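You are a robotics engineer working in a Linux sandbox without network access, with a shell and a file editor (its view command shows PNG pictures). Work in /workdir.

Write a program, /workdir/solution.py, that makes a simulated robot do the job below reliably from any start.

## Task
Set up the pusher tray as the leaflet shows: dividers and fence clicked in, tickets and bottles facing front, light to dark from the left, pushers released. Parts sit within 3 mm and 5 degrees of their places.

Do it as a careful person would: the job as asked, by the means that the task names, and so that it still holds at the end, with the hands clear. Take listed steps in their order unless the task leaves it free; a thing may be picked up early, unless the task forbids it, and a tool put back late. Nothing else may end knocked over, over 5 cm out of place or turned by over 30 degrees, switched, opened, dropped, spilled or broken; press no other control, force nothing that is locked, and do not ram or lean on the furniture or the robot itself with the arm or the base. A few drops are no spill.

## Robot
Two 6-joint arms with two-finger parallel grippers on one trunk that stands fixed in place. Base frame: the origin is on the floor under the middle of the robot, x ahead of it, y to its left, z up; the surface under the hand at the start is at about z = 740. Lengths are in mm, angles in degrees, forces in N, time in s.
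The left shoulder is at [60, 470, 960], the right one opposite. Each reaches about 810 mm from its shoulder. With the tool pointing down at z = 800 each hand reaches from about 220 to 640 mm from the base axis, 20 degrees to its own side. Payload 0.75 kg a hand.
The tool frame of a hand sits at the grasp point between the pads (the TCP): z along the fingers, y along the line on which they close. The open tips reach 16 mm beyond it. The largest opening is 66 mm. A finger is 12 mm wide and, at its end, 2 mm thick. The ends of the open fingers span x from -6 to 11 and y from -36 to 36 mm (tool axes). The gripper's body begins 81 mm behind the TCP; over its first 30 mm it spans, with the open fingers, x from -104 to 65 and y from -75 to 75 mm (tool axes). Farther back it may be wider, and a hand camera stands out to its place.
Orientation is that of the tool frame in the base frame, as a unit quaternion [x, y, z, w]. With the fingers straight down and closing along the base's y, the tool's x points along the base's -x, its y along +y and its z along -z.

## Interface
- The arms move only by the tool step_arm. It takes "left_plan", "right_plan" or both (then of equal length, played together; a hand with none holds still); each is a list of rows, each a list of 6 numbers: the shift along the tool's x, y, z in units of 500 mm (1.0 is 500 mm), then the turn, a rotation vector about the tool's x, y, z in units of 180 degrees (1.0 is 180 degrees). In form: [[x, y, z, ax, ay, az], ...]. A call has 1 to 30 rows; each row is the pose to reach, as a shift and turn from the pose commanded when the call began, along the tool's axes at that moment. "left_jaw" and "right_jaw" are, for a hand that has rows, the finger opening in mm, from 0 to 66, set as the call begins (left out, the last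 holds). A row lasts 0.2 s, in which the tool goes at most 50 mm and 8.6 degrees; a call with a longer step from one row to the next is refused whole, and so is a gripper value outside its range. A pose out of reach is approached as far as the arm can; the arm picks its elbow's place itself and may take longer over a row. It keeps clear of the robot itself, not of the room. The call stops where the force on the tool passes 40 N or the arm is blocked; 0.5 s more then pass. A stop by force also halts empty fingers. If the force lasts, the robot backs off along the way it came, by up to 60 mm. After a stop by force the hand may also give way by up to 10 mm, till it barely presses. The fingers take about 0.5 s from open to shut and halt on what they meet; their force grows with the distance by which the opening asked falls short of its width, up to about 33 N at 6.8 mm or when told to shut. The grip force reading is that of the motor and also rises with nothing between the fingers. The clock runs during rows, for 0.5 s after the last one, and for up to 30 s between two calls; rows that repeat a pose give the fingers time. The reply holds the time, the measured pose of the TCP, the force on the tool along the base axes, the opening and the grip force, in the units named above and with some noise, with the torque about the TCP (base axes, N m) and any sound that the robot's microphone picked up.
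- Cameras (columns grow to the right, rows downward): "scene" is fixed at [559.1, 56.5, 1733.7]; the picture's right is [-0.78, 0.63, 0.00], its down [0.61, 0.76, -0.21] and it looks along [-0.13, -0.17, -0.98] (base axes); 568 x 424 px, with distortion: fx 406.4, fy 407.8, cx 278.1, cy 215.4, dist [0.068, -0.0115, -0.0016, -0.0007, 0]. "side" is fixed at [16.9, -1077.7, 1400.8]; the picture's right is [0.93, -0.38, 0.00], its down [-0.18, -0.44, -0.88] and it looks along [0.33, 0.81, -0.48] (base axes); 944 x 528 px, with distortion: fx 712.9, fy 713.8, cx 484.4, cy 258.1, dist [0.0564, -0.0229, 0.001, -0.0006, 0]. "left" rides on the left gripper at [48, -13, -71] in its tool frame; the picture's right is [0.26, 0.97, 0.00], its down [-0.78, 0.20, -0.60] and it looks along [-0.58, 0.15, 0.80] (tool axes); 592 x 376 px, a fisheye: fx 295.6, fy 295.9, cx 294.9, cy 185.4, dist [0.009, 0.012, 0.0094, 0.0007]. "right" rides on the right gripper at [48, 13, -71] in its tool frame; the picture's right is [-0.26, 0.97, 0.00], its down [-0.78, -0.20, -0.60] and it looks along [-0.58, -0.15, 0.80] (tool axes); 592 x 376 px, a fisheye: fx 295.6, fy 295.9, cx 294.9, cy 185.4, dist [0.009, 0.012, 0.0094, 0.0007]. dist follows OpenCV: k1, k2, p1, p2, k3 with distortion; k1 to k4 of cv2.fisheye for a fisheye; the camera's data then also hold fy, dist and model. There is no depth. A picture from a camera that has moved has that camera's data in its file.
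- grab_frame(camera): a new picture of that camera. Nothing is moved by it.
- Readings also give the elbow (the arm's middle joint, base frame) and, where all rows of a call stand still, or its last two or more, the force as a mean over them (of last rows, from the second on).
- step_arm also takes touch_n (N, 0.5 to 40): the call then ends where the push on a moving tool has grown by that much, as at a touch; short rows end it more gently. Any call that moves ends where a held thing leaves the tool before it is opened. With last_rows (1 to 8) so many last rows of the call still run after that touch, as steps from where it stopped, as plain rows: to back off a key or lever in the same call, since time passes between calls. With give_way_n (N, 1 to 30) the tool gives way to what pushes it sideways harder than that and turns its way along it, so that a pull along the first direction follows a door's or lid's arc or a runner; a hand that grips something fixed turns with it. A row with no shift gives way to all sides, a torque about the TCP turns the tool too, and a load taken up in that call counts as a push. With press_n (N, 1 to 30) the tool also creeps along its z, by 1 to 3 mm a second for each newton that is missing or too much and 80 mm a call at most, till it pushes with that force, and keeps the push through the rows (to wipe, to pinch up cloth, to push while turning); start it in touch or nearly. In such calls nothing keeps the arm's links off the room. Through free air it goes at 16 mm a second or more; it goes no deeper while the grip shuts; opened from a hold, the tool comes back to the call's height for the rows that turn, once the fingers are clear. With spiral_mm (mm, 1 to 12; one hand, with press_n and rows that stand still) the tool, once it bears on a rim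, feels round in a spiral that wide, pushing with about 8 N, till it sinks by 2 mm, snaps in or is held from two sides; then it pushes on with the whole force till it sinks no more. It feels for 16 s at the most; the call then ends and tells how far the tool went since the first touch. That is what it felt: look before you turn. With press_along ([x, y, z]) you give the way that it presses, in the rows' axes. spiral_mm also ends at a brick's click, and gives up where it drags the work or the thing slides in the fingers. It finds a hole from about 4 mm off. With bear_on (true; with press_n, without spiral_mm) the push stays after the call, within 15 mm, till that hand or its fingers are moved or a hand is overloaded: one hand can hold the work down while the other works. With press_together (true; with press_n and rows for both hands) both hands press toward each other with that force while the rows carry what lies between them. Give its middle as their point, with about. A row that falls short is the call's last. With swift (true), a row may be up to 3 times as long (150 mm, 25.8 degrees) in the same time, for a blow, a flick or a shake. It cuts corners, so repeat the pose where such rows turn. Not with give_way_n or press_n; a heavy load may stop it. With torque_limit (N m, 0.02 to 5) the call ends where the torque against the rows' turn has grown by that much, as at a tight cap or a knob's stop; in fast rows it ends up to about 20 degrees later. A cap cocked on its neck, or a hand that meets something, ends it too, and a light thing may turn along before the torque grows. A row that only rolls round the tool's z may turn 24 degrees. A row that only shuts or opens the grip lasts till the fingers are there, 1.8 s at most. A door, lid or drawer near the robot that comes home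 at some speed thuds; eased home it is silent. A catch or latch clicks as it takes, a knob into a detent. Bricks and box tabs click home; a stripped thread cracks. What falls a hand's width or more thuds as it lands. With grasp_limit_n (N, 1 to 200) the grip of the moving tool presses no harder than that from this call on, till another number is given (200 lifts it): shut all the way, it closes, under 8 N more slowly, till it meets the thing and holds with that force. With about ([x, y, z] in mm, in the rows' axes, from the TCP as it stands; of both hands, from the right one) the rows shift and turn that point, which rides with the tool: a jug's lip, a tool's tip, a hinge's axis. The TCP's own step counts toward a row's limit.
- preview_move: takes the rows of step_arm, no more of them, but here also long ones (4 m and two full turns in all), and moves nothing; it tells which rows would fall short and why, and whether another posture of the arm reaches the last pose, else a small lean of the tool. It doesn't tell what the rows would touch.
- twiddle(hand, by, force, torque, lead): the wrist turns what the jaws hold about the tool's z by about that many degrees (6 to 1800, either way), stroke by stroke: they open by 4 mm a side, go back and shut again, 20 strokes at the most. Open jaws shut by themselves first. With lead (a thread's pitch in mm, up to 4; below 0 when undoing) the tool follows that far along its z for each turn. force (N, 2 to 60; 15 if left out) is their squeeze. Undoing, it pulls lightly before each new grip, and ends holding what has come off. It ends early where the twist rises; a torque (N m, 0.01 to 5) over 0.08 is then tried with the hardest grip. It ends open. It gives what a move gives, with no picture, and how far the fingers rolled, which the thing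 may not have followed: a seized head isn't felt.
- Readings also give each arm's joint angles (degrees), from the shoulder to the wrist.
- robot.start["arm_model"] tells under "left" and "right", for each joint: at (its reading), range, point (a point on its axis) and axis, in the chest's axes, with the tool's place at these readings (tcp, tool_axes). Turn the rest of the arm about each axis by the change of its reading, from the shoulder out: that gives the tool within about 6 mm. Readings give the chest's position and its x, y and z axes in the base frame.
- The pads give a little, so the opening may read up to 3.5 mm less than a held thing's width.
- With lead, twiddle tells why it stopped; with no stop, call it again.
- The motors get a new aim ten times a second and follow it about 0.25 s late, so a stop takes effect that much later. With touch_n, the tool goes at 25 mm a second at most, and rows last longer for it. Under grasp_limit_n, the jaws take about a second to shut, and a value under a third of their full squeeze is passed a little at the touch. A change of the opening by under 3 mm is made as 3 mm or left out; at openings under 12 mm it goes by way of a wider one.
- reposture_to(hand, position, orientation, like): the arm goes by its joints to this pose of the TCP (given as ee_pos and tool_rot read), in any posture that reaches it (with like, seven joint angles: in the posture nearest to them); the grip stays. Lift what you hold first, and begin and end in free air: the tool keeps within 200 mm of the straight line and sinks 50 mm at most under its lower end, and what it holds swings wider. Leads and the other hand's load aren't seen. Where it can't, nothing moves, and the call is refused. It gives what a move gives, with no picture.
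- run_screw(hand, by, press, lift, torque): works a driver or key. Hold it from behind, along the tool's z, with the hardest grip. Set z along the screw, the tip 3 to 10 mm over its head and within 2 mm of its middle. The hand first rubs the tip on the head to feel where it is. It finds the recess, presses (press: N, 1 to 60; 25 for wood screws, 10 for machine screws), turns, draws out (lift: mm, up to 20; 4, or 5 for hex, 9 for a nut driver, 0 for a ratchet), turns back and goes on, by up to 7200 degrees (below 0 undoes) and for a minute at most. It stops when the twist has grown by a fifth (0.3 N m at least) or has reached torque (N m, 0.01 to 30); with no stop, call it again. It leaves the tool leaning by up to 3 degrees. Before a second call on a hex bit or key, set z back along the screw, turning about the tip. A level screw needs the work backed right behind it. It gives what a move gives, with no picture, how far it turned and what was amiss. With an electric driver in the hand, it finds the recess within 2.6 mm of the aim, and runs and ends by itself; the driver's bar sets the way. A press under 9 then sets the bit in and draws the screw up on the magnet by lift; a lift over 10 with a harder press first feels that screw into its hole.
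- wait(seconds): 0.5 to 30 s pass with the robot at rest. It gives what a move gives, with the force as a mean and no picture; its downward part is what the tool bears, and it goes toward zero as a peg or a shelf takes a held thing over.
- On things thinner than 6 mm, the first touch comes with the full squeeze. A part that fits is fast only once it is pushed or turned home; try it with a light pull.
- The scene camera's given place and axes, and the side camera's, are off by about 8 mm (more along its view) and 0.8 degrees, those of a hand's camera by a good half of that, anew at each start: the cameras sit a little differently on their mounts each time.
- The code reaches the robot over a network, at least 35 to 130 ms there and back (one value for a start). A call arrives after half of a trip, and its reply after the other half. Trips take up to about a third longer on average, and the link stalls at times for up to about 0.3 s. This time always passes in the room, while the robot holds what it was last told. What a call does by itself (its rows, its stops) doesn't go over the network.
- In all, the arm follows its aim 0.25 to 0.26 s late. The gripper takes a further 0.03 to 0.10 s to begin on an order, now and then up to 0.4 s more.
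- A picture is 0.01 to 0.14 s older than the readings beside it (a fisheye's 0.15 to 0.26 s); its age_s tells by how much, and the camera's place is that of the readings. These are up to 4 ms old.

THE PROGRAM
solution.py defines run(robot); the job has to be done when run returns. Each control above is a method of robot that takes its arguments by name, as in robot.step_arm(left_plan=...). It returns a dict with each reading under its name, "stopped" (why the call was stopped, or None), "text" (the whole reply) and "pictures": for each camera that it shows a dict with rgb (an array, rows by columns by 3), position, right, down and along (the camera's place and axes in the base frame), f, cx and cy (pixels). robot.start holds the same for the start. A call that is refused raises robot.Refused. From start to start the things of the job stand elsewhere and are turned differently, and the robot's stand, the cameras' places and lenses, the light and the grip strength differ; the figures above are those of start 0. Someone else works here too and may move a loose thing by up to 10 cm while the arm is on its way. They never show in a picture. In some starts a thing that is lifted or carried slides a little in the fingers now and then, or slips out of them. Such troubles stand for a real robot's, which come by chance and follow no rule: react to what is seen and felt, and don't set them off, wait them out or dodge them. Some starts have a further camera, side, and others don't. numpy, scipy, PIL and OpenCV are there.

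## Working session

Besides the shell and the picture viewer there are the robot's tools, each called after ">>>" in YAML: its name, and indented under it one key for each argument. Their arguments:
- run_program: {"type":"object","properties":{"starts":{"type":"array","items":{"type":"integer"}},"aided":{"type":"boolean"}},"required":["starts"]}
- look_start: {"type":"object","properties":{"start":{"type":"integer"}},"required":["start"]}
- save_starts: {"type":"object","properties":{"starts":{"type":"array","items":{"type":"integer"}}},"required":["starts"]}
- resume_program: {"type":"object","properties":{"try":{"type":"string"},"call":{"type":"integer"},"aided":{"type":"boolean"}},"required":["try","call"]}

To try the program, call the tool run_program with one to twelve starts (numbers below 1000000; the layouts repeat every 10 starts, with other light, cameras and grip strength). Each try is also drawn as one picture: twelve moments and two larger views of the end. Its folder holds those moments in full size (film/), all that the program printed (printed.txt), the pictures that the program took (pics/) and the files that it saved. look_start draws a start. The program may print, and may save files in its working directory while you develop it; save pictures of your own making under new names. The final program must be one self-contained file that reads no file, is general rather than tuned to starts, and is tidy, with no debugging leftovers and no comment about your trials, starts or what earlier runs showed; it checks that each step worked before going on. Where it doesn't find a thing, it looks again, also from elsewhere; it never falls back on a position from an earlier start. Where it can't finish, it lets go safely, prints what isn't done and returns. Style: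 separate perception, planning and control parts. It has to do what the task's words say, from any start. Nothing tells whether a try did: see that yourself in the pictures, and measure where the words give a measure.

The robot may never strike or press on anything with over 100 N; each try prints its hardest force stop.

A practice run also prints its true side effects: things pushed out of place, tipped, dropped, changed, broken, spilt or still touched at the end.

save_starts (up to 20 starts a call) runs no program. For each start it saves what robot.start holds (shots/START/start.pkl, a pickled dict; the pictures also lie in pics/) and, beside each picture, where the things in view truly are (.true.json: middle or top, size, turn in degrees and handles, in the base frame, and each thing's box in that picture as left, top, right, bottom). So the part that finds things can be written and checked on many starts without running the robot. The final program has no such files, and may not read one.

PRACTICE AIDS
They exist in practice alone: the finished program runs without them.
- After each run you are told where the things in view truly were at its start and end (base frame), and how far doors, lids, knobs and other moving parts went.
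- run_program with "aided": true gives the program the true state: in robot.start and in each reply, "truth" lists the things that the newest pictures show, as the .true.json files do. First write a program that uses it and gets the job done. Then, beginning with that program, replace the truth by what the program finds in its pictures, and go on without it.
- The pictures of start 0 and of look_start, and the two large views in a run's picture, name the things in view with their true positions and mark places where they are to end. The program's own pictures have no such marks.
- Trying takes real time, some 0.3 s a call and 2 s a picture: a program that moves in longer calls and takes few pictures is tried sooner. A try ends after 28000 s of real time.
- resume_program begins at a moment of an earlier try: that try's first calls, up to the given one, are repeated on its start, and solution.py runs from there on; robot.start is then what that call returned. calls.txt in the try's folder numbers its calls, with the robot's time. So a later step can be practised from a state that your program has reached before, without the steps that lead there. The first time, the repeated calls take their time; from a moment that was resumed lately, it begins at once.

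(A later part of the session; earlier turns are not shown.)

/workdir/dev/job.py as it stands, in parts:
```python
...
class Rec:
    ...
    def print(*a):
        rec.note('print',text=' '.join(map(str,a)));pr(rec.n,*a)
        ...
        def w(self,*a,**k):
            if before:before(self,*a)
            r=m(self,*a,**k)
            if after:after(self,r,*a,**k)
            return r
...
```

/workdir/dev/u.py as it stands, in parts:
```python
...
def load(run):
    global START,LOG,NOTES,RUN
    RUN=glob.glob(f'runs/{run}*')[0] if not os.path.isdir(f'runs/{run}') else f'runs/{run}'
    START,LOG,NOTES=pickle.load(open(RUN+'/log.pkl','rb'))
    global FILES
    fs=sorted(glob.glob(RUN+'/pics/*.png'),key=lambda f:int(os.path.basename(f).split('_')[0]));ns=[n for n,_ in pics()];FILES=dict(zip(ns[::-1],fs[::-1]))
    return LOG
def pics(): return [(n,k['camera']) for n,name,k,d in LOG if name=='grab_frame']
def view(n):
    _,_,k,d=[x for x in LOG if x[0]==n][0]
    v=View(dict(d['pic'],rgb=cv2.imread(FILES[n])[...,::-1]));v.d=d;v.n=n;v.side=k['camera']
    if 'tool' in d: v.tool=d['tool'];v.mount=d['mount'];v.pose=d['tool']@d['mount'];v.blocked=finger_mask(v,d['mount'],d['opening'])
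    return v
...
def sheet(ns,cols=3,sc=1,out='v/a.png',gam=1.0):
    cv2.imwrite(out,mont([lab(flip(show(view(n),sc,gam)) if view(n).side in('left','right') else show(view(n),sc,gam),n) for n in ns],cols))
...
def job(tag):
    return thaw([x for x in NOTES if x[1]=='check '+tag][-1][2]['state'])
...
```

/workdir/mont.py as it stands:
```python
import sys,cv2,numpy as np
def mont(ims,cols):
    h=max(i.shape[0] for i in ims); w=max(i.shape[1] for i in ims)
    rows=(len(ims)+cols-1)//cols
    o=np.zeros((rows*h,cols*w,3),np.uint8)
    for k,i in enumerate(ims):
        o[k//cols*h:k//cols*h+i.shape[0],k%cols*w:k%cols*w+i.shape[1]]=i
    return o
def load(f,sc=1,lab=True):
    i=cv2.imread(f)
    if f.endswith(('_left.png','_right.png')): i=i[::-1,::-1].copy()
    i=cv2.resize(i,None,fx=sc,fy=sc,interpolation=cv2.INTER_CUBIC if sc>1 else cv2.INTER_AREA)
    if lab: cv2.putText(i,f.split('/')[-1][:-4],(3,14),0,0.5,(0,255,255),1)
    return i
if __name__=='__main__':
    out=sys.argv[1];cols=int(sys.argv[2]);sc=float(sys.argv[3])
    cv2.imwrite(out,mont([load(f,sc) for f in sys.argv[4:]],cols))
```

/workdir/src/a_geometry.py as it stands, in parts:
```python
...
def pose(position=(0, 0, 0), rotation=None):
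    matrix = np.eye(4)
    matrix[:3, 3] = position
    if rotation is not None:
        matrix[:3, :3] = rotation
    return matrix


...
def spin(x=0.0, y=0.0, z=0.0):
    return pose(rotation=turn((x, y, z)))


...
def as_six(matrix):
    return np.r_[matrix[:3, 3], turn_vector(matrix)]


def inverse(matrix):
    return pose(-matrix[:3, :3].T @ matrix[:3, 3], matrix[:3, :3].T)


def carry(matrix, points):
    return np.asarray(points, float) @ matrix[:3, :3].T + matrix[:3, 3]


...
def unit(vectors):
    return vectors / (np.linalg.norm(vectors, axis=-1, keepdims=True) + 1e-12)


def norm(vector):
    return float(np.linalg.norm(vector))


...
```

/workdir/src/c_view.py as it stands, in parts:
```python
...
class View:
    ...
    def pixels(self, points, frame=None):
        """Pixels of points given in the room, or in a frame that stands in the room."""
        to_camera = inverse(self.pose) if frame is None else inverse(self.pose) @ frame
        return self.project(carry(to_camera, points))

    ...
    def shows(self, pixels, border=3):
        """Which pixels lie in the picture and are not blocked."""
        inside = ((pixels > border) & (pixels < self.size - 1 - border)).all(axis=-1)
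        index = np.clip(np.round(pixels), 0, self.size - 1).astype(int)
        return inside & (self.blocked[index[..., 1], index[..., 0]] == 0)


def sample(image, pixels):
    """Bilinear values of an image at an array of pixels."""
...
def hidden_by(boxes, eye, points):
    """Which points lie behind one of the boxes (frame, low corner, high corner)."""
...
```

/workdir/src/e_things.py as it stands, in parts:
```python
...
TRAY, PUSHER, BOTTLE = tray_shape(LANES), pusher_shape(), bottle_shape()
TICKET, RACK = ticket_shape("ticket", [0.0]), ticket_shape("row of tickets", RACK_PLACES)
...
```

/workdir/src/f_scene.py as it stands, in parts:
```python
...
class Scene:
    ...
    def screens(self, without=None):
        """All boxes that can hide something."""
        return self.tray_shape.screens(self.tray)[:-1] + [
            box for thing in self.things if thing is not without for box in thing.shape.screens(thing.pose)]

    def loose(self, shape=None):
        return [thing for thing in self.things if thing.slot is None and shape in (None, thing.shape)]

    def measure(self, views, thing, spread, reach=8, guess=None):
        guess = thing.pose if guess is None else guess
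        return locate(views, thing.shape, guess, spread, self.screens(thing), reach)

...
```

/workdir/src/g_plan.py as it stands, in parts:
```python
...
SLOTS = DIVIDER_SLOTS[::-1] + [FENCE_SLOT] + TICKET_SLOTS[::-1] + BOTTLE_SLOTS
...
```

```bash
cd /workdir && cat build.py dev/job.py dev/u.py dev/s.py dev/m1.py dev/g3.py; ls dev runs; ls runs/013* | head -40
```

```text
"""build.py -> final; build.py dev [run tag] [extra.py]"""
import sys,glob,pickle,base64
src=''.join(open(f).read() for f in sorted(glob.glob('/workdir/src/*.py')))
a=sys.argv[1:]
if a:
    src+=open('/workdir/dev/job.py').read()
    if a[-1].endswith('.py'): src+='\n'+open(a.pop()).read()
    if len(a)>1:
        notes=pickle.load(open(f'/workdir/runs/{a[1]}/log.pkl','rb'))[2]
        n,_,k=[x for x in notes if x[1]=='check '+a[2]][-1]
        src+=f'\nRESUME=({n},{base64.b64encode(k["state"])!r})\n';print('resume at',n)
compile(src,'s','exec');open('/workdir/solution.py','w').write(src)


import pickle, sys, traceback, zlib, base64, time, io
np.set_printoptions(precision=2,suppress=True,linewidth=200)
QUIET=True
_SH=dict(TRAY=TRAY,PUSHER=PUSHER,TICKET=TICKET,BOTTLE=BOTTLE,DIVIDER=DIVIDER,FENCE=FENCE)
def _ids():
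    d={'shape '+k:v for k,v in _SH.items()}
    d.update({'slot %d'%i:s for i,s in enumerate(SLOTS+STOPOVERS)});return d
def freeze(o):
    ids={id(v):k for k,v in _ids().items()};memo={}
    def f(x):
        if id(x) in ids: return ('@id',ids[id(x)])
        if isinstance(x,Rec) or type(x).__name__=='Robot': return ('@robot',)
        if isinstance(x,View): return None
        if isinstance(x,Shape): return ('@tray',)
        if type(x).__name__ in('Job','Hand','Linkage','Scene','Thing','Transfer','Slot'):
            if id(x) in memo: return ('@ref',memo[id(x)])
            memo[id(x)]=len(memo);n=memo[id(x)];return ('@obj',n,type(x).__name__,{k:f(v) for k,v in x.__dict__.items()})
        if isinstance(x,list): return [f(v) for v in x]
        if isinstance(x,dict): return ('@dict',[(f(k),f(v)) for k,v in x.items()])
        return x
    return zlib.compress(pickle.dumps(f(o)))
def thaw(b,robot=None):
    ids=_ids();memo={}
    def f(x):
        if isinstance(x,list): return [f(v) for v in x]
        if isinstance(x,tuple) and x and isinstance(x[0],str):
            if x[0]=='@id': return ids[x[1]]
            if x[0]=='@robot': return robot
            if x[0]=='@tray': return None
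            if x[0]=='@ref': return memo[x[1]]
            if x[0]=='@dict': return {f(k):f(v) for k,v in x[1]}
            if x[0]=='@obj':
                c=globals()[x[2]];o=memo[x[1]]=c.__new__(c);o.__dict__.update({k:f(v) for k,v in x[3].items()})
                if x[2]=='Scene' and o.tray_shape is None:o.tray_shape=tray_shape(o.parked)
                return o
        return x
    return f(pickle.loads(zlib.decompress(b)))
class Rec:
    def __init__(s,robot,n=0):
        s.r=robot;s.start=robot.start;s.Refused=robot.Refused;s.n=n;s.log=[];s.notes=[];s.hands=[]
    def __getattr__(s,name):
        if name.startswith('__'): raise AttributeError(name)
        f=getattr(s.r,name)
        def g(**k):
            o=f(**k);s.n+=1
            d={a:b for a,b in o.items() if a not in('pictures','text')}
            fr=sys._getframe(1);st=[]
            while fr and len(st)<9: st.append(fr.f_code.co_name);fr=fr.f_back
            d['stack']=st
            if o.get('stopped'): d['text']=o['text']
            if name=='grab_frame':
                d['pic']={a:b for a,b in o['pictures'][k['camera']].items() if a!='rgb'}
                for h in s.hands:
                    if h.side==k['camera']: d.update(tool=h.tool,mount=h.mount,opening=h.opening,angles=h.angles)
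            else: d.pop('truth',None)
            s.log.append((s.n,name,k,d))
            return o
        return g
    def note(s,tag,**k): s.notes.append((s.n,tag,k))
    def save(s): pickle.dump(({a:b for a,b in s.start.items() if a!='pictures'},s.log,s.notes),open('log.pkl','wb'))
_run=run
def run(robot):
    global locate,print
    rec=Rec(robot);loc=locate;pr=print
    def locate(views,shape,guess,spread,*a,**k):
        f=loc(views,shape,guess,spread,*a,**k);fr=sys._getframe(1)
        rec.note('fit',shape=shape.name,by=(fr.f_code.co_name,fr.f_back.f_code.co_name),guess=guess,pose=f.pose,share=f.share,n=f.looked_for,views=len(views));return f
    def print(*a):
        rec.note('print',text=' '.join(map(str,a)));pr(rec.n,*a)
    def wrapm(cls,name,before=None,after=None):
        m=getattr(cls,name,None)
        if m is None:return
        def w(self,*a,**k):
            if before:before(self,*a)
            r=m(self,*a,**k)
            if after:after(self,r,*a,**k)
            return r
        setattr(cls,name,w)
    init=Job.__init__
    def new(self,r):
        if 'RESUME' in globals(): rec.n=RESUME[0];self.__dict__.update(thaw(base64.b64decode(RESUME[1]),rec).__dict__)
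        else: init(self,r)
        rec.hands=self.hands;rec.job=self
    Job.__init__=new
    wrapm(Job,'fill',lambda j,s:rec.note('check '+s.name,state=freeze(j)))
    wrapm(Job,'survey',lambda j:rec.note('check survey',state=freeze(j)))
    wrapm(Job,'release',lambda j,l,*a:rec.note('check pusher %d'%l,state=freeze(j)))
    wrapm(Job,'pick',lambda j,t,*a:rec.note('pick',side=t.hand.side,thing=str(t.thing),pose=t.thing.pose,grasp=t.grasp,slot=t.slot.name,place=t.place,cost=t.cost))
    wrapm(Hand,'send',None,lambda h,r,*a,**k:rec.log[-1][3].update(tool=h.tool))
    wrapm(Hand,'move',None,lambda h,r,*a,**k:rec.log[-1][3].update(goal=a[-1]))
    t0=time.process_time()
    try: (experiment if 'experiment' in globals() else _run)(rec)
    except Exception: pr(rec.n,traceback.format_exc()[-500:])
    try: rec.note('check end',state=freeze(rec.job))
    except Exception: pass
    pr('calls',rec.n,'cpu',round(time.process_time()-t0))
    rec.save()
import sys,json,glob,os,pickle,time
sys.path.insert(0,'/workdir');os.chdir('/workdir')
for _f in sorted(glob.glob('/workdir/src/*.py')): exec(compile(open(_f).read(),_f,'exec'))
from mont import mont
np.set_printoptions(precision=2,suppress=True,linewidth=200)
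def show(c,sc=1.5,gam=1.0):
    im=(255*(c.rgb[...,::-1]/255.)**gam).astype(np.uint8)
    im=cv2.resize(im,None,fx=sc,fy=sc,interpolation=cv2.INTER_CUBIC)
    return im
def dots(im,uv,col=(0,0,255),sc=1.5,r=1):
    for p in (np.asarray(uv).reshape(-1,2)+.5)*sc-.5:
        if np.abs(p).max()<1e4: cv2.circle(im,tuple(np.round(p*16).astype(int)),int(r*16),col,-1,cv2.LINE_AA,4)
def maskline(im,view,sc=1.5):
    for c in cv2.findContours(view.blocked,cv2.RETR_LIST,cv2.CHAIN_APPROX_NONE)[0]: dots(im,c[::4,0],(0,255,255),sc,.7)
def flip(im): return im[::-1,::-1].copy()
def chest(st): return pose(st['chest position'])
def reading(o,h): return pose(o[h+'_ee_pos'],Rotation.from_quat(o[h+'_tool_rot']).as_matrix())
def load(run):
    global START,LOG,NOTES,RUN
    RUN=glob.glob(f'runs/{run}*')[0] if not os.path.isdir(f'runs/{run}') else f'runs/{run}'
    START,LOG,NOTES=pickle.load(open(RUN+'/log.pkl','rb'))
    global FILES
    fs=sorted(glob.glob(RUN+'/pics/*.png'),key=lambda f:int(os.path.basename(f).split('_')[0]));ns=[n for n,_ in pics()];FILES=dict(zip(ns[::-1],fs[::-1]))
    return LOG
def pics(): return [(n,k['camera']) for n,name,k,d in LOG if name=='grab_frame']
def view(n):
    _,_,k,d=[x for x in LOG if x[0]==n][0]
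    v=View(dict(d['pic'],rgb=cv2.imread(FILES[n])[...,::-1]));v.d=d;v.n=n;v.side=k['camera']
    if 'tool' in d: v.tool=d['tool'];v.mount=d['mount'];v.pose=d['tool']@d['mount'];v.blocked=finger_mask(v,d['mount'],d['opening'])
    return v
def lab(im,t): cv2.putText(im,str(t),(3,14),0,0.5,(0,255,255),1);return im
def sheet(ns,cols=3,sc=1,out='v/a.png',gam=1.0):
    cv2.imwrite(out,mont([lab(flip(show(view(n),sc,gam)) if view(n).side in('left','right') else show(view(n),sc,gam),n) for n in ns],cols))
def moves(a,b,h='left'):
    K=Linkage(START['arm_model'][h],chest(START))
    for n,name,k,d in LOG:
        if a<=n<=b and name=='step_arm' and h+'_plan' in k:
            print(n,len(k[h+'_plan']),np.array(k[h+'_plan'][-1])*ROW_UNITS,'pos',d[h+'_ee_pos'],'q',np.array(d[h+'_joint angles'])[K.moving],'F',d.get(h+'_mean force',d[h+'_wrist_force']),d[h+'_gripper_width'],d['stopped'] or '',{a:b for a,b in d.items() if not a.startswith(('left_','right_','chest','time','stopped','left joints','right joints'))} or '')
def lags(h='left',T=None):
    K=Linkage(START['arm_model'][h],chest(START));q=K.home.copy();T=K.home_tool if T is None else T;out=[]
    for n,name,k,d in LOG:
        if name=='reposture_to' and k['hand']==h: T=pose(k['position'],Rotation.from_quat(k['orientation']).as_matrix())
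        elif name=='step_arm' and h+'_plan' in k: T=T@nudge(np.array(k[h+'_plan'][-1])*ROW_UNITS)
        else: continue
        qm=np.array(d[h+'_joint angles'])[K.moving]
        if d['stopped']: T=reading(d,h)
        qc=K.solve(T,qm);out.append((n,qc,qm,d))
    return out
def crop(v,cx,cy,w,h,sc,gam=1.0,pts=None):
    im=show(v,sc,gam)
    if pts is not None: dots(im,pts,sc=sc,r=1)
    im=flip(im);return im[max(0,int((cy-h/2)*sc)):int((cy+h/2)*sc),max(0,int((cx-w/2)*sc)):int((cx+w/2)*sc)]
def state(tag):
    n,_,k=[x for x in NOTES if x[1]=='check '+tag][-1];hs,st=pickle.loads(k['state']);H={}
    for d in hs:
        h=Hand.__new__(Hand);h.__dict__.update(d)
        for k in('links','read_links'):
            l=Linkage.__new__(Linkage);l.__dict__.update(d[k]);setattr(h,k,l)
        H[h.side]=h
    return H,st
def tagged(tag,side=None): return [v for v in (view(n) for n,t,_ in NOTES if t==tag) if side in(None,v.side)]
def truths(W): return [(t['name'],W@flat_pose(t['centre'][0],t['centre'][1],t['foot_top_z'][0],t['yaw']+90)) for t in START['truth']]
def overlay(v,shape,T,sc=3,boxes=(),w=200,h=200):
    im=show(v,sc);ps=[]
    for e,c in zip(shape.layers,((0,0,255),(0,255,0),(255,0,255))):
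        p=edge_pixels(v,e,inverse(v.pose)@T,[(inverse(T)@f,a,b) for f,a,b in boxes])[1];dots(im,p,c,sc,1);ps.append(p)
    p=np.concatenate(ps);c=(p.min(0)+p.max(0))/2 if len(p) else v.size/2
    x=int(np.clip(c[0]-w/2,0,v.size[0]-w)*sc);y=int(np.clip(c[1]-h/2,0,v.size[1]-h)*sc)
    im=im[y:y+int(h*sc),x:x+int(w*sc)];return flip(im) if v.fisheye else im
def close_views(tag,key,starts=range(20,30),run='009'):
    out=[]
    for s in starts:
        load(f'{run}_start{s}');H,(tray,W)=state('cal');TT=[T for n,T in truths(W) if key in n]
        for v in tagged(tag):
            T=min(TT,key=lambda T:norm((inverse(T)@v.tool)[:2,3]-((-10,0) if 'side' in tag else (-40,0))));v.s=s;v.all=truths(W);out.append((v,T))
    return out
_j=open('/workdir/dev/job.py').read();exec(_j[_j.index('import pickle'):_j.index('_run=run')])
def job(tag):
    return thaw([x for x in NOTES if x[1]=='check '+tag][-1][2]['state'])
def tpose(t):
    T=flat_pose(t['centre'][0],t['centre'][1],t['foot_top_z'][0],t['yaw']+90)
    return T@spin(z=-90) if 'ticket' in t['name'] else T
def truth_at(n):
    for m,name,k,d in LOG[::-1]:
        if m<=n and 'truth' in d: return d['truth']
    return START.get('truth',[])
def W0():
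    S=[thaw(x[2]['state']).scene for x in NOTES if x[1].startswith('check')][0]
    return S.tray@inverse(tpose([t for t in START['truth'] if 'tray' in t['name']][0])) if 'truth' in START else np.eye(4)
def story(a=0,b=9999,mv=False):
    W=W0();ev=[(n,1,t,k) for n,t,k in NOTES]+[(n,0,name,(k,d)) for n,name,k,d in LOG];ev.sort(key=lambda e:e[:2])
    f1=lambda x:' '.join('%.1f'%v for v in x)
    for n,_,t,k in ev:
        if not a<=n<=b: continue
        if t=='fit' and (k['by'][1] in ('colour','take_stock') or k['by'][0]=='search'): continue
        if t=='fit':
            c=[W@tpose(x) for x in truth_at(n) if k['shape'] in x['name']];e=''
            if c:
                T=min(c,key=lambda T:norm((T-k['pose'])[:3,3]));e=as_six(inverse(T)@k['pose']) if (inverse(T)@k['pose'])[0,0]>0 else as_six(inverse(T@spin(z=180))@k['pose']);e=f1(e) if norm(e[:3])<25 else ''
            print(n,'  ',k['shape'],k['by'][0] if k['by'][0]!='measure' else k['by'][1],'%.2f/%d'%(k['share'],k['n']),'| d',f1(as_six(inverse(k['guess'])@k['pose'])),'| err',e)
        elif t=='pick': print(n,'PICK',k['side'],k['thing'],'->',k['slot'],'p%.0f h%.0f'%(pitch_of(k['grasp']),heading_of(k['grasp'])),f1(k['pose'][:3,3]))
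        elif t=='print': print(n,'PRINT',k['text'])
        elif t=='step_arm':
            k,d=k;s='left' if 'left_plan' in k else 'right'
            if d['stopped'] or 'heard' in d or mv:
                print(n,d['stack'][1:3],f1(d['tool'][:3,3]) if 'tool' in d else '','miss '+f1(np.r_[(d['tool']-d['goal'])[:3,3]]) if 'goal' in d and 'tool' in d else '','F',f1(d.get(s+'_mean force',d[s+'_wrist_force'])),'w',d[s+'_gripper_width'],d.get('heard',''),(d['stopped'] or '')[:120])
exec(open('/workdir/dev/u.py').read())
load(sys.argv[1]);story(int(sys.argv[2]),int(sys.argv[3]),len(sys.argv)>4)
exec(open('/workdir/dev/u.py').read())
f1=lambda x:' '.join('%.1f'%v for v in x)
for r in sorted(glob.glob(f'runs/{sys.argv[1]}*')):
    load(os.path.basename(r));W=W0();print(r)
    seen=[np.array(t['centre']) for t in START.get('truth',[])];names=[t['name'] for t in START.get('truth',[])];told=[]
    tray=[tpose(t) for t in START['truth'] if 'tray' in t['name']][0]
    for n,name,k,d in LOG:
        for t in d.get('truth',[]):
            c=np.array(t['centre'])
            if t['foot_top_z'][0]<746 and not any(norm(c-s)<4 and nm==t['name'] for s,nm in zip(seen,names)):
                seen.append(c);names.append(t['name']);print('  ',n,'new place',t['name'],c,t['yaw'],t['foot_top_z'])
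    for n,t,k in NOTES:
        if t=='fit' and k['by'][0]=='measure_grasp':
            d=as_six(inverse(k['guess'])@k['pose'])
            c=[W@tpose(x) for x in truth_at(n) if k['shape'] in x['name']];e=np.zeros(3)
            if c:
                T=min(c,key=lambda T:norm((T-k['pose'])[:3,3]));e=(inverse(k['pose'])@T)[:3,3];e=e if norm(e)<30 else 0*e
            if norm(d[:3])>2 or norm(d[3:])>2.5 or k['share']<.6 or norm(e[:2])>2.5 or abs(e[2])>3.5: print('  ',n,k['shape'],'%.2f/%d'%(k['share'],k['n']),'d',f1(d),'true-est',f1(e))
        if t=='print' and 'retry' in k['text']: print('  ',n,k['text'])
exec(open('/workdir/dev/u.py').read())
def face_points(shape):
    if shape is BOTTLE: 
        z,y=np.meshgrid(np.r_[np.linspace(35,54,8),np.linspace(11,21,8)],[-18,-9,-6,-3,0,3,6,9,18],indexing='ij');return np.dstack([0*y-12.3,y,z]),np.array([-1.,0,0])
    x,z=np.meshgrid(np.linspace(-14,14,16),[32,17,18.5,20,21.5,23,24.5,26,37],indexing='ij');return np.dstack([x,0*x-1.7,z]),np.array([0,-1.,0])
out={}
for r in sorted(glob.glob('runs/013*')):
    load(os.path.basename(r));S=job('divider 4').scene;n0=[n for n,t,k in NOTES if t=='check survey'][0];n1=[n for n,t,k in NOTES if t=='check divider 4'][0]
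    V=[view(n) for n,_ in pics() if n0<n<=n1]
    for t in S.loose(BOTTLE)+S.loose(TICKET):
        P,nrm=face_points(t.shape);k=0
        for v in V:
            f=None
            for side in(0,180):
                T=t.pose@spin(z=side);sq=unit((inverse(T)@v.pose)[:3,3]-P.mean((0,1)))@nrm
                if sq<.2: continue
                f=f or S.measure([v],t,(2,2,1,.3,.3,1),3)
                T=f.pose@spin(z=side);px=v.pixels(P,T)
                ok=(v.shows(px)&~hidden_by(S.screens(t),v.pose[:3,3],carry(T,P.reshape(-1,3))).reshape(P.shape[:2])).all(1)
                if f.share<.4 or min(ok[:8].sum(),ok[8:].sum())<4: continue
                c=sample(v.smooth,px);ref=(c[:,:1]+c[:,-1:])/2;dev=(np.abs(c[:,1:-1]-ref).mean(2)/(ref.mean(2)+10)).mean(1)
                out.setdefault((t.shape.name,t.shade,side),[]).append((sq,dev[:8][ok[:8]].mean(),dev[8:][ok[8:]].mean()));k+=sq>.3
        if k==0: print(r,t,'no view')
for k,a in sorted(out.items()):
    a=np.array(a)
    for lo,hi in((.2,.32),(.32,1)):
        b=a[(a[:,0]>lo)&(a[:,0]<=hi)]
        if len(b): print(k,lo,len(b),np.percentile(b[:,2]-b[:,1] if k[0]=='bottle' else (b[:,1]+b[:,2])/2,[0,5,50,95,100]))
dev:
a1.py
a10.py
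a11.py
a12.py
a13.py
a14.py
a2.py
a3.py
a4.py
a5.py
a6.py
a7.py
a8.py
a9.py
b1.py
b2.py
b3.py
b4.py
b5.py
b6.py
b7.py
b8.py
b9.py
base.py
c1.py
c2.py
c3.py
cam.py
common.py
e1.py
e2.py
e3.py
f1.py
f2.py
f3.py
f4.py
f5.py
f6.py
f7.py
f8.py
finger.pkl
g1.py
g2.py
g3.py
job.py
l1.py
l2.py
l3.py
m1.py
p1.py
rec.py
s.py
t.py
trayfits.pkl
u.py
x1.py
x2.py

runs:
002_start0
003_start0
004_start0
004_start1
004_start2
005_start0
005_start1
006_start0
007_start0
008_start0
009_start20
009_start21
009_start22
009_start23
009_start24
009_start25
009_start26
009_start27
009_start28
009_start29
010_start30
010_start31
010_start34
011_start34
012_start34
013_start40
013_start41
013_start42
013_start43
013_start45
013_start46
013_start47
013_start48
013_start49
runs/013_start40:
calls.txt
film
film.png
log.pkl
pics
printed.txt
solution.py

runs/013_start41:
calls.txt
film
film.png
log.pkl
pics
printed.txt
solution.py

runs/013_start42:
calls.txt
film
film.png
log.pkl
pics
printed.txt
solution.py

runs/013_start43:
calls.txt
film
film.png
log.pkl
pics
printed.txt
solution.py

runs/013_start45:
calls.txt
film
film.png
```

View /workdir/start0/pics/000_scene.png

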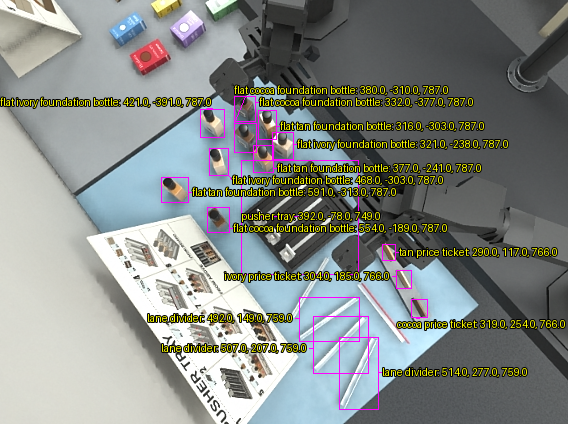

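View /workdir/start0/pics/000_side.png

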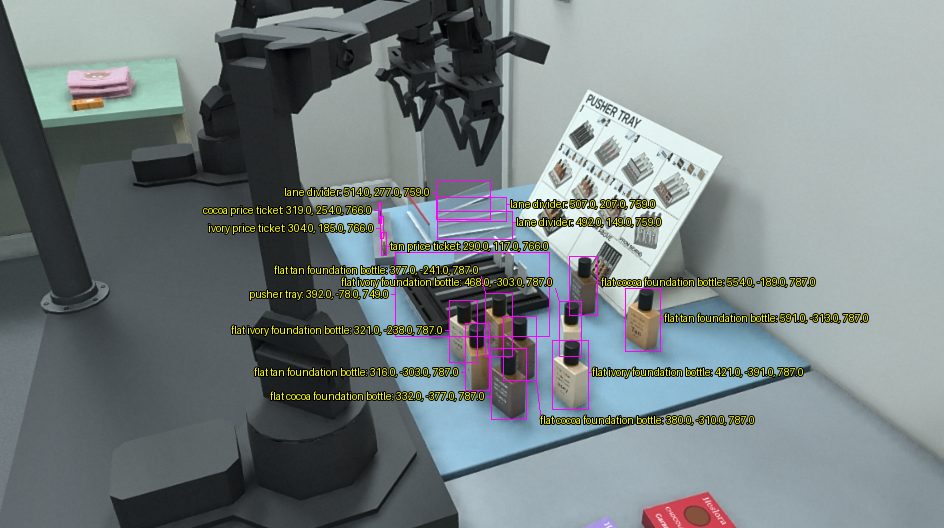

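```bash
cd /workdir && cat > dev/h1.py <<'E'
exec(open('/workdir/dev/u.py').read())
out={}
for r in sorted(glob.glob('runs/013*')):
    load(os.path.basename(r));S0=job('divider 4').scene
    cks=[(n,t[6:]) for n,t,k in NOTES if t.startswith('check') and t[6:] in [s.name for s in SLOTS]]
    picks=[(n,k['slot']) for n,t,k in NOTES if t=='pick'];print(r,[(i,k) for i,(n,k) in enumerate(picks)][-1], [ (n,d['time_s']) for n,_,k,d in LOG if d.get('stopped')])
    for n,tag in cks:
        S=job(tag).scene;v=view([m for m,_ in pics() if m>n][0])
        for t,t0 in zip(S.things,S0.things):
            for kind,T in (('placed' if t.slot else 'loose',t.pose),)+((('absent',t0.pose),) if t.slot else ()):
                if norm((T-v.tool)[:2,3])>220: continue
                f=S.measure([v],t,(3,3,1.5,.5,.5,3),5,T)
                full=sum(len(e.points) for e in t.shape.layers)
                out.setdefault((t.shape.name,kind),[]).append((f.share,f.looked_for,norm(f.x[:2]),int(r[-2:]),v.n))
pickle.dump(out,open('dev/h1.pkl','wb'))
for k,a in sorted(out.items()):
    a=np.array(a);m=np.percentile(a[:,1],90)*.5;b=a[a[:,1]>m]
    print(k,len(b),'min n %d'%m,np.percentile(b[:,0],[0,2,10,50,90,98,100]),'shift',np.percentile(b[:,2],[50,98,100]))
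E
time python3 dev/h1.py; python3 - <<'E'
exec(open('/workdir/dev/u.py').read())
load('013_start45');print(START['arm_model']['left']['range'])
E
```

```text
runs/013_start40 (17, 'cocoa bottle 3') []
runs/013_start41 (19, 'cocoa bottle 3') []
runs/013_start42 (18, 'cocoa bottle 3') []
runs/013_start43 (17, 'cocoa bottle 3') []
runs/013_start45 (15, 'tan bottle 2') [(500, 802.0)]
runs/013_start46 (17, 'cocoa bottle 3') []
runs/013_start47 (18, 'cocoa bottle 3') []
runs/013_start48 (11, 'tan bottle 1') [(380, 643.2)]
runs/013_start49 (0, 'divider 2') []
('bottle', 'absent') 94 min n 54 [0.   0.   0.   0.   0.05 0.1  0.12] shift [0.   1.67 2.21]
('bottle', 'loose') 194 min n 56 [0.36 0.55 0.7  0.96 1.   1.   1.  ] shift [0.94 2.22 2.56]
('bottle', 'placed') 8 min n 37 [0.32 0.32 0.33 0.42 0.56 0.58 0.59] shift [1.06 1.55 1.57]
('divider', 'absent') 67 min n 62 [0.   0.   0.   0.   0.07 0.13 0.15] shift [0.   2.36 3.02]
('divider', 'loose') 69 min n 62 [0.56 0.59 0.73 0.86 0.94 0.98 1.  ] shift [0.62 1.99 2.03]
('divider', 'placed') 51 min n 47 [0.67 0.81 0.84 0.95 1.   1.   1.  ] shift [0.8  2.08 2.18]
('fence', 'absent') 24 min n 79 [0. 0. 0. 0. 0. 0. 0.] shift [0.   0.46 0.84]
('fence', 'loose') 21 min n 73 [0.89 0.9  0.96 0.99 1.   1.   1.  ] shift [0.79 2.01 2.27]
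('fence', 'placed') 10 min n 83 [0.9  0.9  0.91 0.95 0.99 0.99 0.99] shift [0.74 2.78 2.94]
('ticket', 'absent') 17 min n 22 [0.   0.   0.   0.   0.08 0.32 0.38] shift [0.   4.67 4.74]
('ticket', 'loose') 57 min n 22 [0.57 0.72 0.81 1.   1.   1.   1.  ] shift [0.88 3.3  3.6 ]
('ticket', 'placed') 25 min n 24 [0.61 0.62 0.67 0.92 1.   1.   1.  ] shift [0.71 1.45 1.58]
[[-175.0, 175.0], [-104.0, 70.0], [0.0, 0.0], [2.0, 178.0], [-175.0, 175.0], [-105.0, 126.0], [-175.0, 175.0]]
real	0m59.965s
user	0m59.585s
sys	0m0.262s
```

```bash
cd /workdir && cat > dev/h2.py <<'E'
exec(open('/workdir/dev/u.py').read())
out={}
for r in sorted(glob.glob('runs/013*')):
    load(os.path.basename(r))
    for n,t,k in NOTES:
        if t=='fit' and k['by'] in (('measure','put'),): out.setdefault(k['shape'],[]).append(np.r_[k['share'],k['n'],np.abs(as_six(inverse(k['guess'])@k['pose']))])
        if t=='fit' and k['by'][0]=='measure_tray': out.setdefault('tray%d'%k['views'],[]).append(np.r_[k['share'],k['n'],np.abs(as_six(inverse(k['guess'])@k['pose']))])
        if t=='fit' and k['by']==('measure','pick'): out.setdefault('pick %s %d'%(k['shape'],k['views']),[]).append(np.r_[k['share'],k['n'],np.abs(as_six(inverse(k['guess'])@k['pose']))])
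for k,a in sorted(out.items()):
    a=np.array(a);print(k,len(a),'share',np.percentile(a[:,0],[0,5,50]),'n',np.percentile(a[:,1],[0,50]),'p95',np.percentile(a[:,2:],95,axis=0).round(1),'max',a[:,2:].max(0).round(1))
E
python3 dev/h2.py; python3 - <<'E'
exec(open('/workdir/dev/u.py').read())
load('013_start40');print([ (n,k['by']) for n,t,k in NOTES if t=='check end' and 0]);ns=[n for n,_ in pics()][-8:];print(ns);sheet(ns[-6:],3,0.8)
E
```

```text
bottle 59 share [0.49 0.59 0.77] n [38. 56.] p95 [1.7 1.4 0.7 0.8 0.7 1.1] max [2.2 1.7 0.8 0.8 0.8 1.2]
divider 44 share [0.81 0.84 0.91] n [80. 96.] p95 [0.9 0.3 0.7 0.6 0.6 0.3] max [3.8 0.5 1.2 0.7 2.4 0.4]
fence 8 share [0.96 0.97 1.  ] n [105.  124.5] p95 [0.9 0.5 0.4 0.5 0.5 0.4] max [0.9 0.6 0.4 0.5 0.6 0.4]
pick bottle 1 61 share [0.78 0.85 0.99] n [ 83. 111.] p95 [1.4 0.9 1.3 0.2 0.1 2.8] max [1.6 1.6 1.7 0.3 0.2 3.5]
pick bottle 2 61 share [0.55 0.64 0.91] n [147. 215.] p95 [0.5 0.2 0.7 0.1 0.2 0.4] max [0.8 0.4 1.  0.2 0.3 0.5]
pick divider 1 45 share [0.66 0.76 0.88] n [80. 97.] p95 [1.4 0.8 0.9 0.5 0.2 0.4] max [2.  1.4 1.  0.6 0.3 0.5]
pick divider 2 45 share [0.49 0.64 0.79] n [139. 170.] p95 [0.3 0.2 0.6 0.3 0.2 0.2] max [0.4 0.3 1.4 0.4 0.3 0.3]
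pick fence 1 8 share [0.88 0.89 0.98] n [114.  129.5] p95 [1.2 0.4 0.9 0.2 0.3 0.2] max [1.3 0.5 1.  0.3 0.3 0.3]
pick fence 2 8 share [0.86 0.88 0.96] n [197.  217.5] p95 [0.2 0.1 0.5 0.1 0.2 0.1] max [0.2 0.1 0.5 0.1 0.2 0.1]
pick ticket 1 27 share [0.69 0.74 1.  ] n [30. 49.] p95 [2.2 1.8 0.3 0.1 0.  0.7] max [3.3 2.  0.4 0.1 0.  0.8]
pick ticket 2 27 share [0.57 0.59 0.85] n [79. 98.] p95 [1.1 0.5 0.6 0.1 0.  0.5] max [1.3 0.6 1.  0.2 0.1 0.6]
ticket 27 share [0.84 0.86 0.98] n [30. 49.] p95 [0.7 1.1 0.3 1.1 0.3 0.3] max [0.8 1.2 0.4 1.3 0.4 0.5]
tray1 302 share [0.53 0.66 0.86] n [ 62. 235.] p95 [1.  0.7 0.8 0.2 0.2 0.2] max [1.9 1.6 2.7 0.4 0.3 0.3]
tray2 153 share [0.52 0.64 0.82] n [112. 379.] p95 [0.9 0.6 0.6 0.3 0.2 0.2] max [1.7 0.9 1.2 0.6 0.3 0.3]
[]
[546, 557, 560, 570, 573, 583, 585, 595]
```

View /workdir/v/a.png

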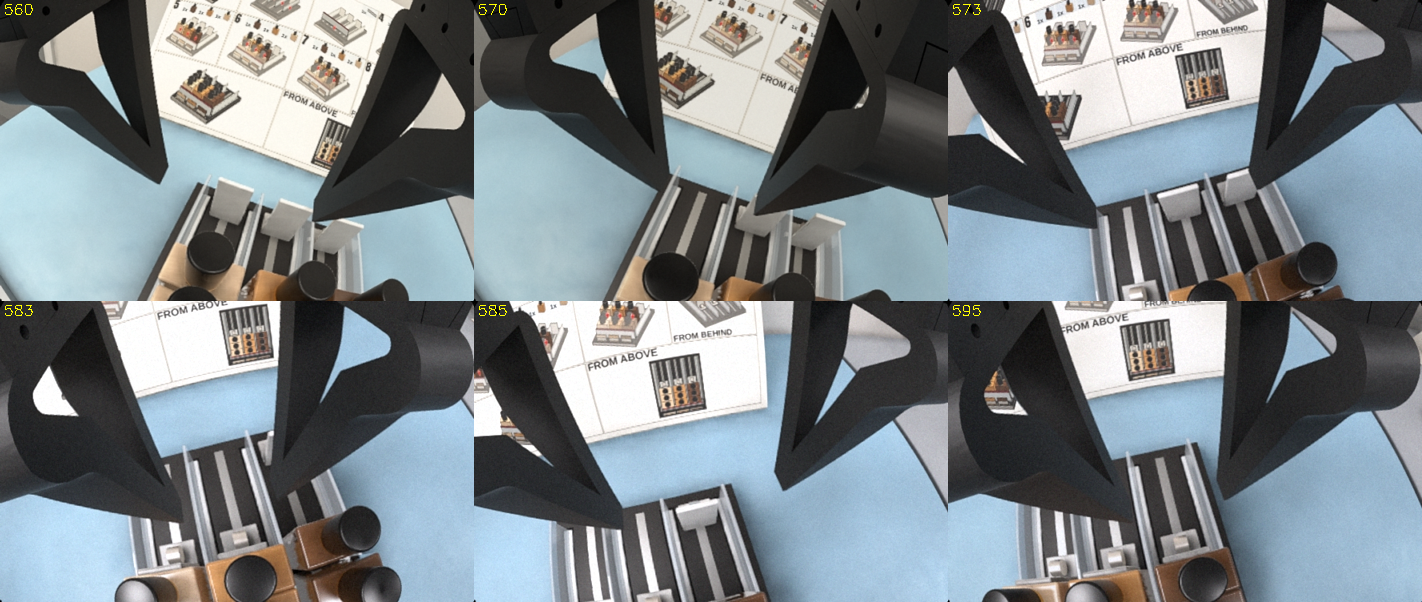

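```bash
cd /workdir && cat > dev/g4.py <<'E'
exec(open('/workdir/dev/u.py').read())
def face_points(shape):
    if shape is BOTTLE: 
        return np.array([[(-12.3,y,z) for y in np.linspace(-9,9,7) for z in (12,15,18,21)],[(-12.3,y,z) for y in (-19,-17.5,17.5,19) for z in np.linspace(10,30,7)]]),np.array([-1.,0,0])
    return np.array([[(x,-1.7,z) for x in np.linspace(-14,14,7) for z in (18,20,22.5,25)],[(x,-1.7,z) for x in np.linspace(-14,14,7) for z in (31.5,33,35,37)]]),np.array([0,-1.,0])
out={}
for r in sorted(glob.glob('runs/013*')):
    load(os.path.basename(r));S=job('divider 4').scene;n0=[n for n,t,k in NOTES if t=='check survey'][0];n1=[n for n,t,k in NOTES if t=='check divider 4'][0]
    V=[view(n) for n,_ in pics() if n0<n<=n1]
    for t in S.loose(BOTTLE)+S.loose(TICKET):
        P,nrm=face_points(t.shape);k=0
        for v in V:
            f=None
            for side in(0,180):
                T=t.pose@spin(z=side);sq=unit((inverse(T)@v.pose)[:3,3]-P.mean((0,1)))@nrm
                if sq<.2: continue
                f=f or S.measure([v],t,(2,2,1,.3,.3,1),3)
                T=f.pose@spin(z=side);px=v.pixels(P,T)
                ok=(v.shows(px)&~hidden_by(S.screens(t),v.pose[:3,3],carry(T,P.reshape(-1,3))).reshape(P.shape[:2]))
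                if f.share<.4 or ok.sum(1).min()<18: continue
                c=sample(v.smooth,px);a,b=c[0][ok[0]].mean(0),c[1][ok[1]].mean(0);w=lambda c:(c[0]-c[2])/(c[0]+c[2]+10)
                out.setdefault((t.shape.name,t.shade,side),[]).append((sq,w(b)-w(a),w(b)));k+=sq>.3
        if k==0: print(r,t,'no view') if 0 else 0
for k,a in sorted(out.items()):
    a=np.array(a)
    for lo,hi in((.2,.32),(.32,1)):
        b=a[(a[:,0]>lo)&(a[:,0]<=hi)]
        if len(b): print(k,lo,len(b),np.percentile(b[:,1]*100,[0,5,50,95,100]).round(1),'plain',np.percentile(b[:,2]*100,[0,50,100]).round(0))
E
python3 dev/g4.py
```

```text
('bottle', 'cocoa', 0) 0.2 18 [-2.3 -2.1  0.1  2.2  2.2] plain [-8. -3.  3.]
('bottle', 'cocoa', 0) 0.32 37 [-3.5 -1.5  0.4  3.2  4.5] plain [-6.  6. 19.]
('bottle', 'cocoa', 180) 0.2 2 [-5.9 -5.5 -2.4  0.7  1. ] plain [-8. -3.  2.]
('bottle', 'ivory', 0) 0.2 21 [-1.4 -0.8 -0.1  1.4  1.4] plain [-2.  4.  9.]
('bottle', 'ivory', 0) 0.32 42 [-3.7 -1.7 -0.7  0.2  0.6] plain [ 3. 11. 19.]
('bottle', 'ivory', 180) 0.2 2 [-0.6 -0.5  0.2  0.9  1. ] plain [4. 6. 9.]
('bottle', 'ivory', 180) 0.32 3 [2.3 2.4 3.2 5.5 5.7] plain [ 7.  8. 12.]
('bottle', 'tan', 0) 0.2 17 [-0.5 -0.2  0.4  1.6  1.6] plain [ 2.  9. 12.]
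('bottle', 'tan', 0) 0.32 46 [-4.8 -2.7 -0.6  2.3  6.5] plain [ 9. 23. 30.]
('bottle', 'tan', 180) 0.2 3 [-0.   0.2  1.9  3.3  3.4] plain [6. 8. 9.]
('bottle', 'tan', 180) 0.32 1 [5.2 5.2 5.2 5.2 5.2] plain [9. 9. 9.]
('ticket', 'cocoa', 0) 0.2 1 [13.8 13.8 13.8 13.8 13.8] plain [18. 18. 18.]
('ticket', 'cocoa', 0) 0.32 9 [15.9 16.8 19.9 20.9 21.1] plain [19. 23. 26.]
('ticket', 'cocoa', 180) 0.2 3 [3.6 3.6 3.6 4.3 4.3] plain [ 9. 15. 23.]
('ticket', 'ivory', 0) 0.2 1 [5.9 5.9 5.9 5.9 5.9] plain [12. 12. 12.]
('ticket', 'ivory', 0) 0.32 8 [10.8 11.1 11.9 12.4 12.4] plain [13. 16. 19.]
('ticket', 'ivory', 180) 0.2 4 [-1.6 -1.6 -0.7 -0.1 -0. ] plain [10. 10. 17.]
('ticket', 'tan', 0) 0.2 1 [18. 18. 18. 18. 18.] plain [28. 28. 28.]
('ticket', 'tan', 0) 0.32 5 [27.5 27.7 28.7 30.2 30.3] plain [31. 33. 36.]
('ticket', 'tan', 180) 0.2 4 [-0.8 -0.6  1.   3.9  4.3] plain [23. 23. 32.]
```

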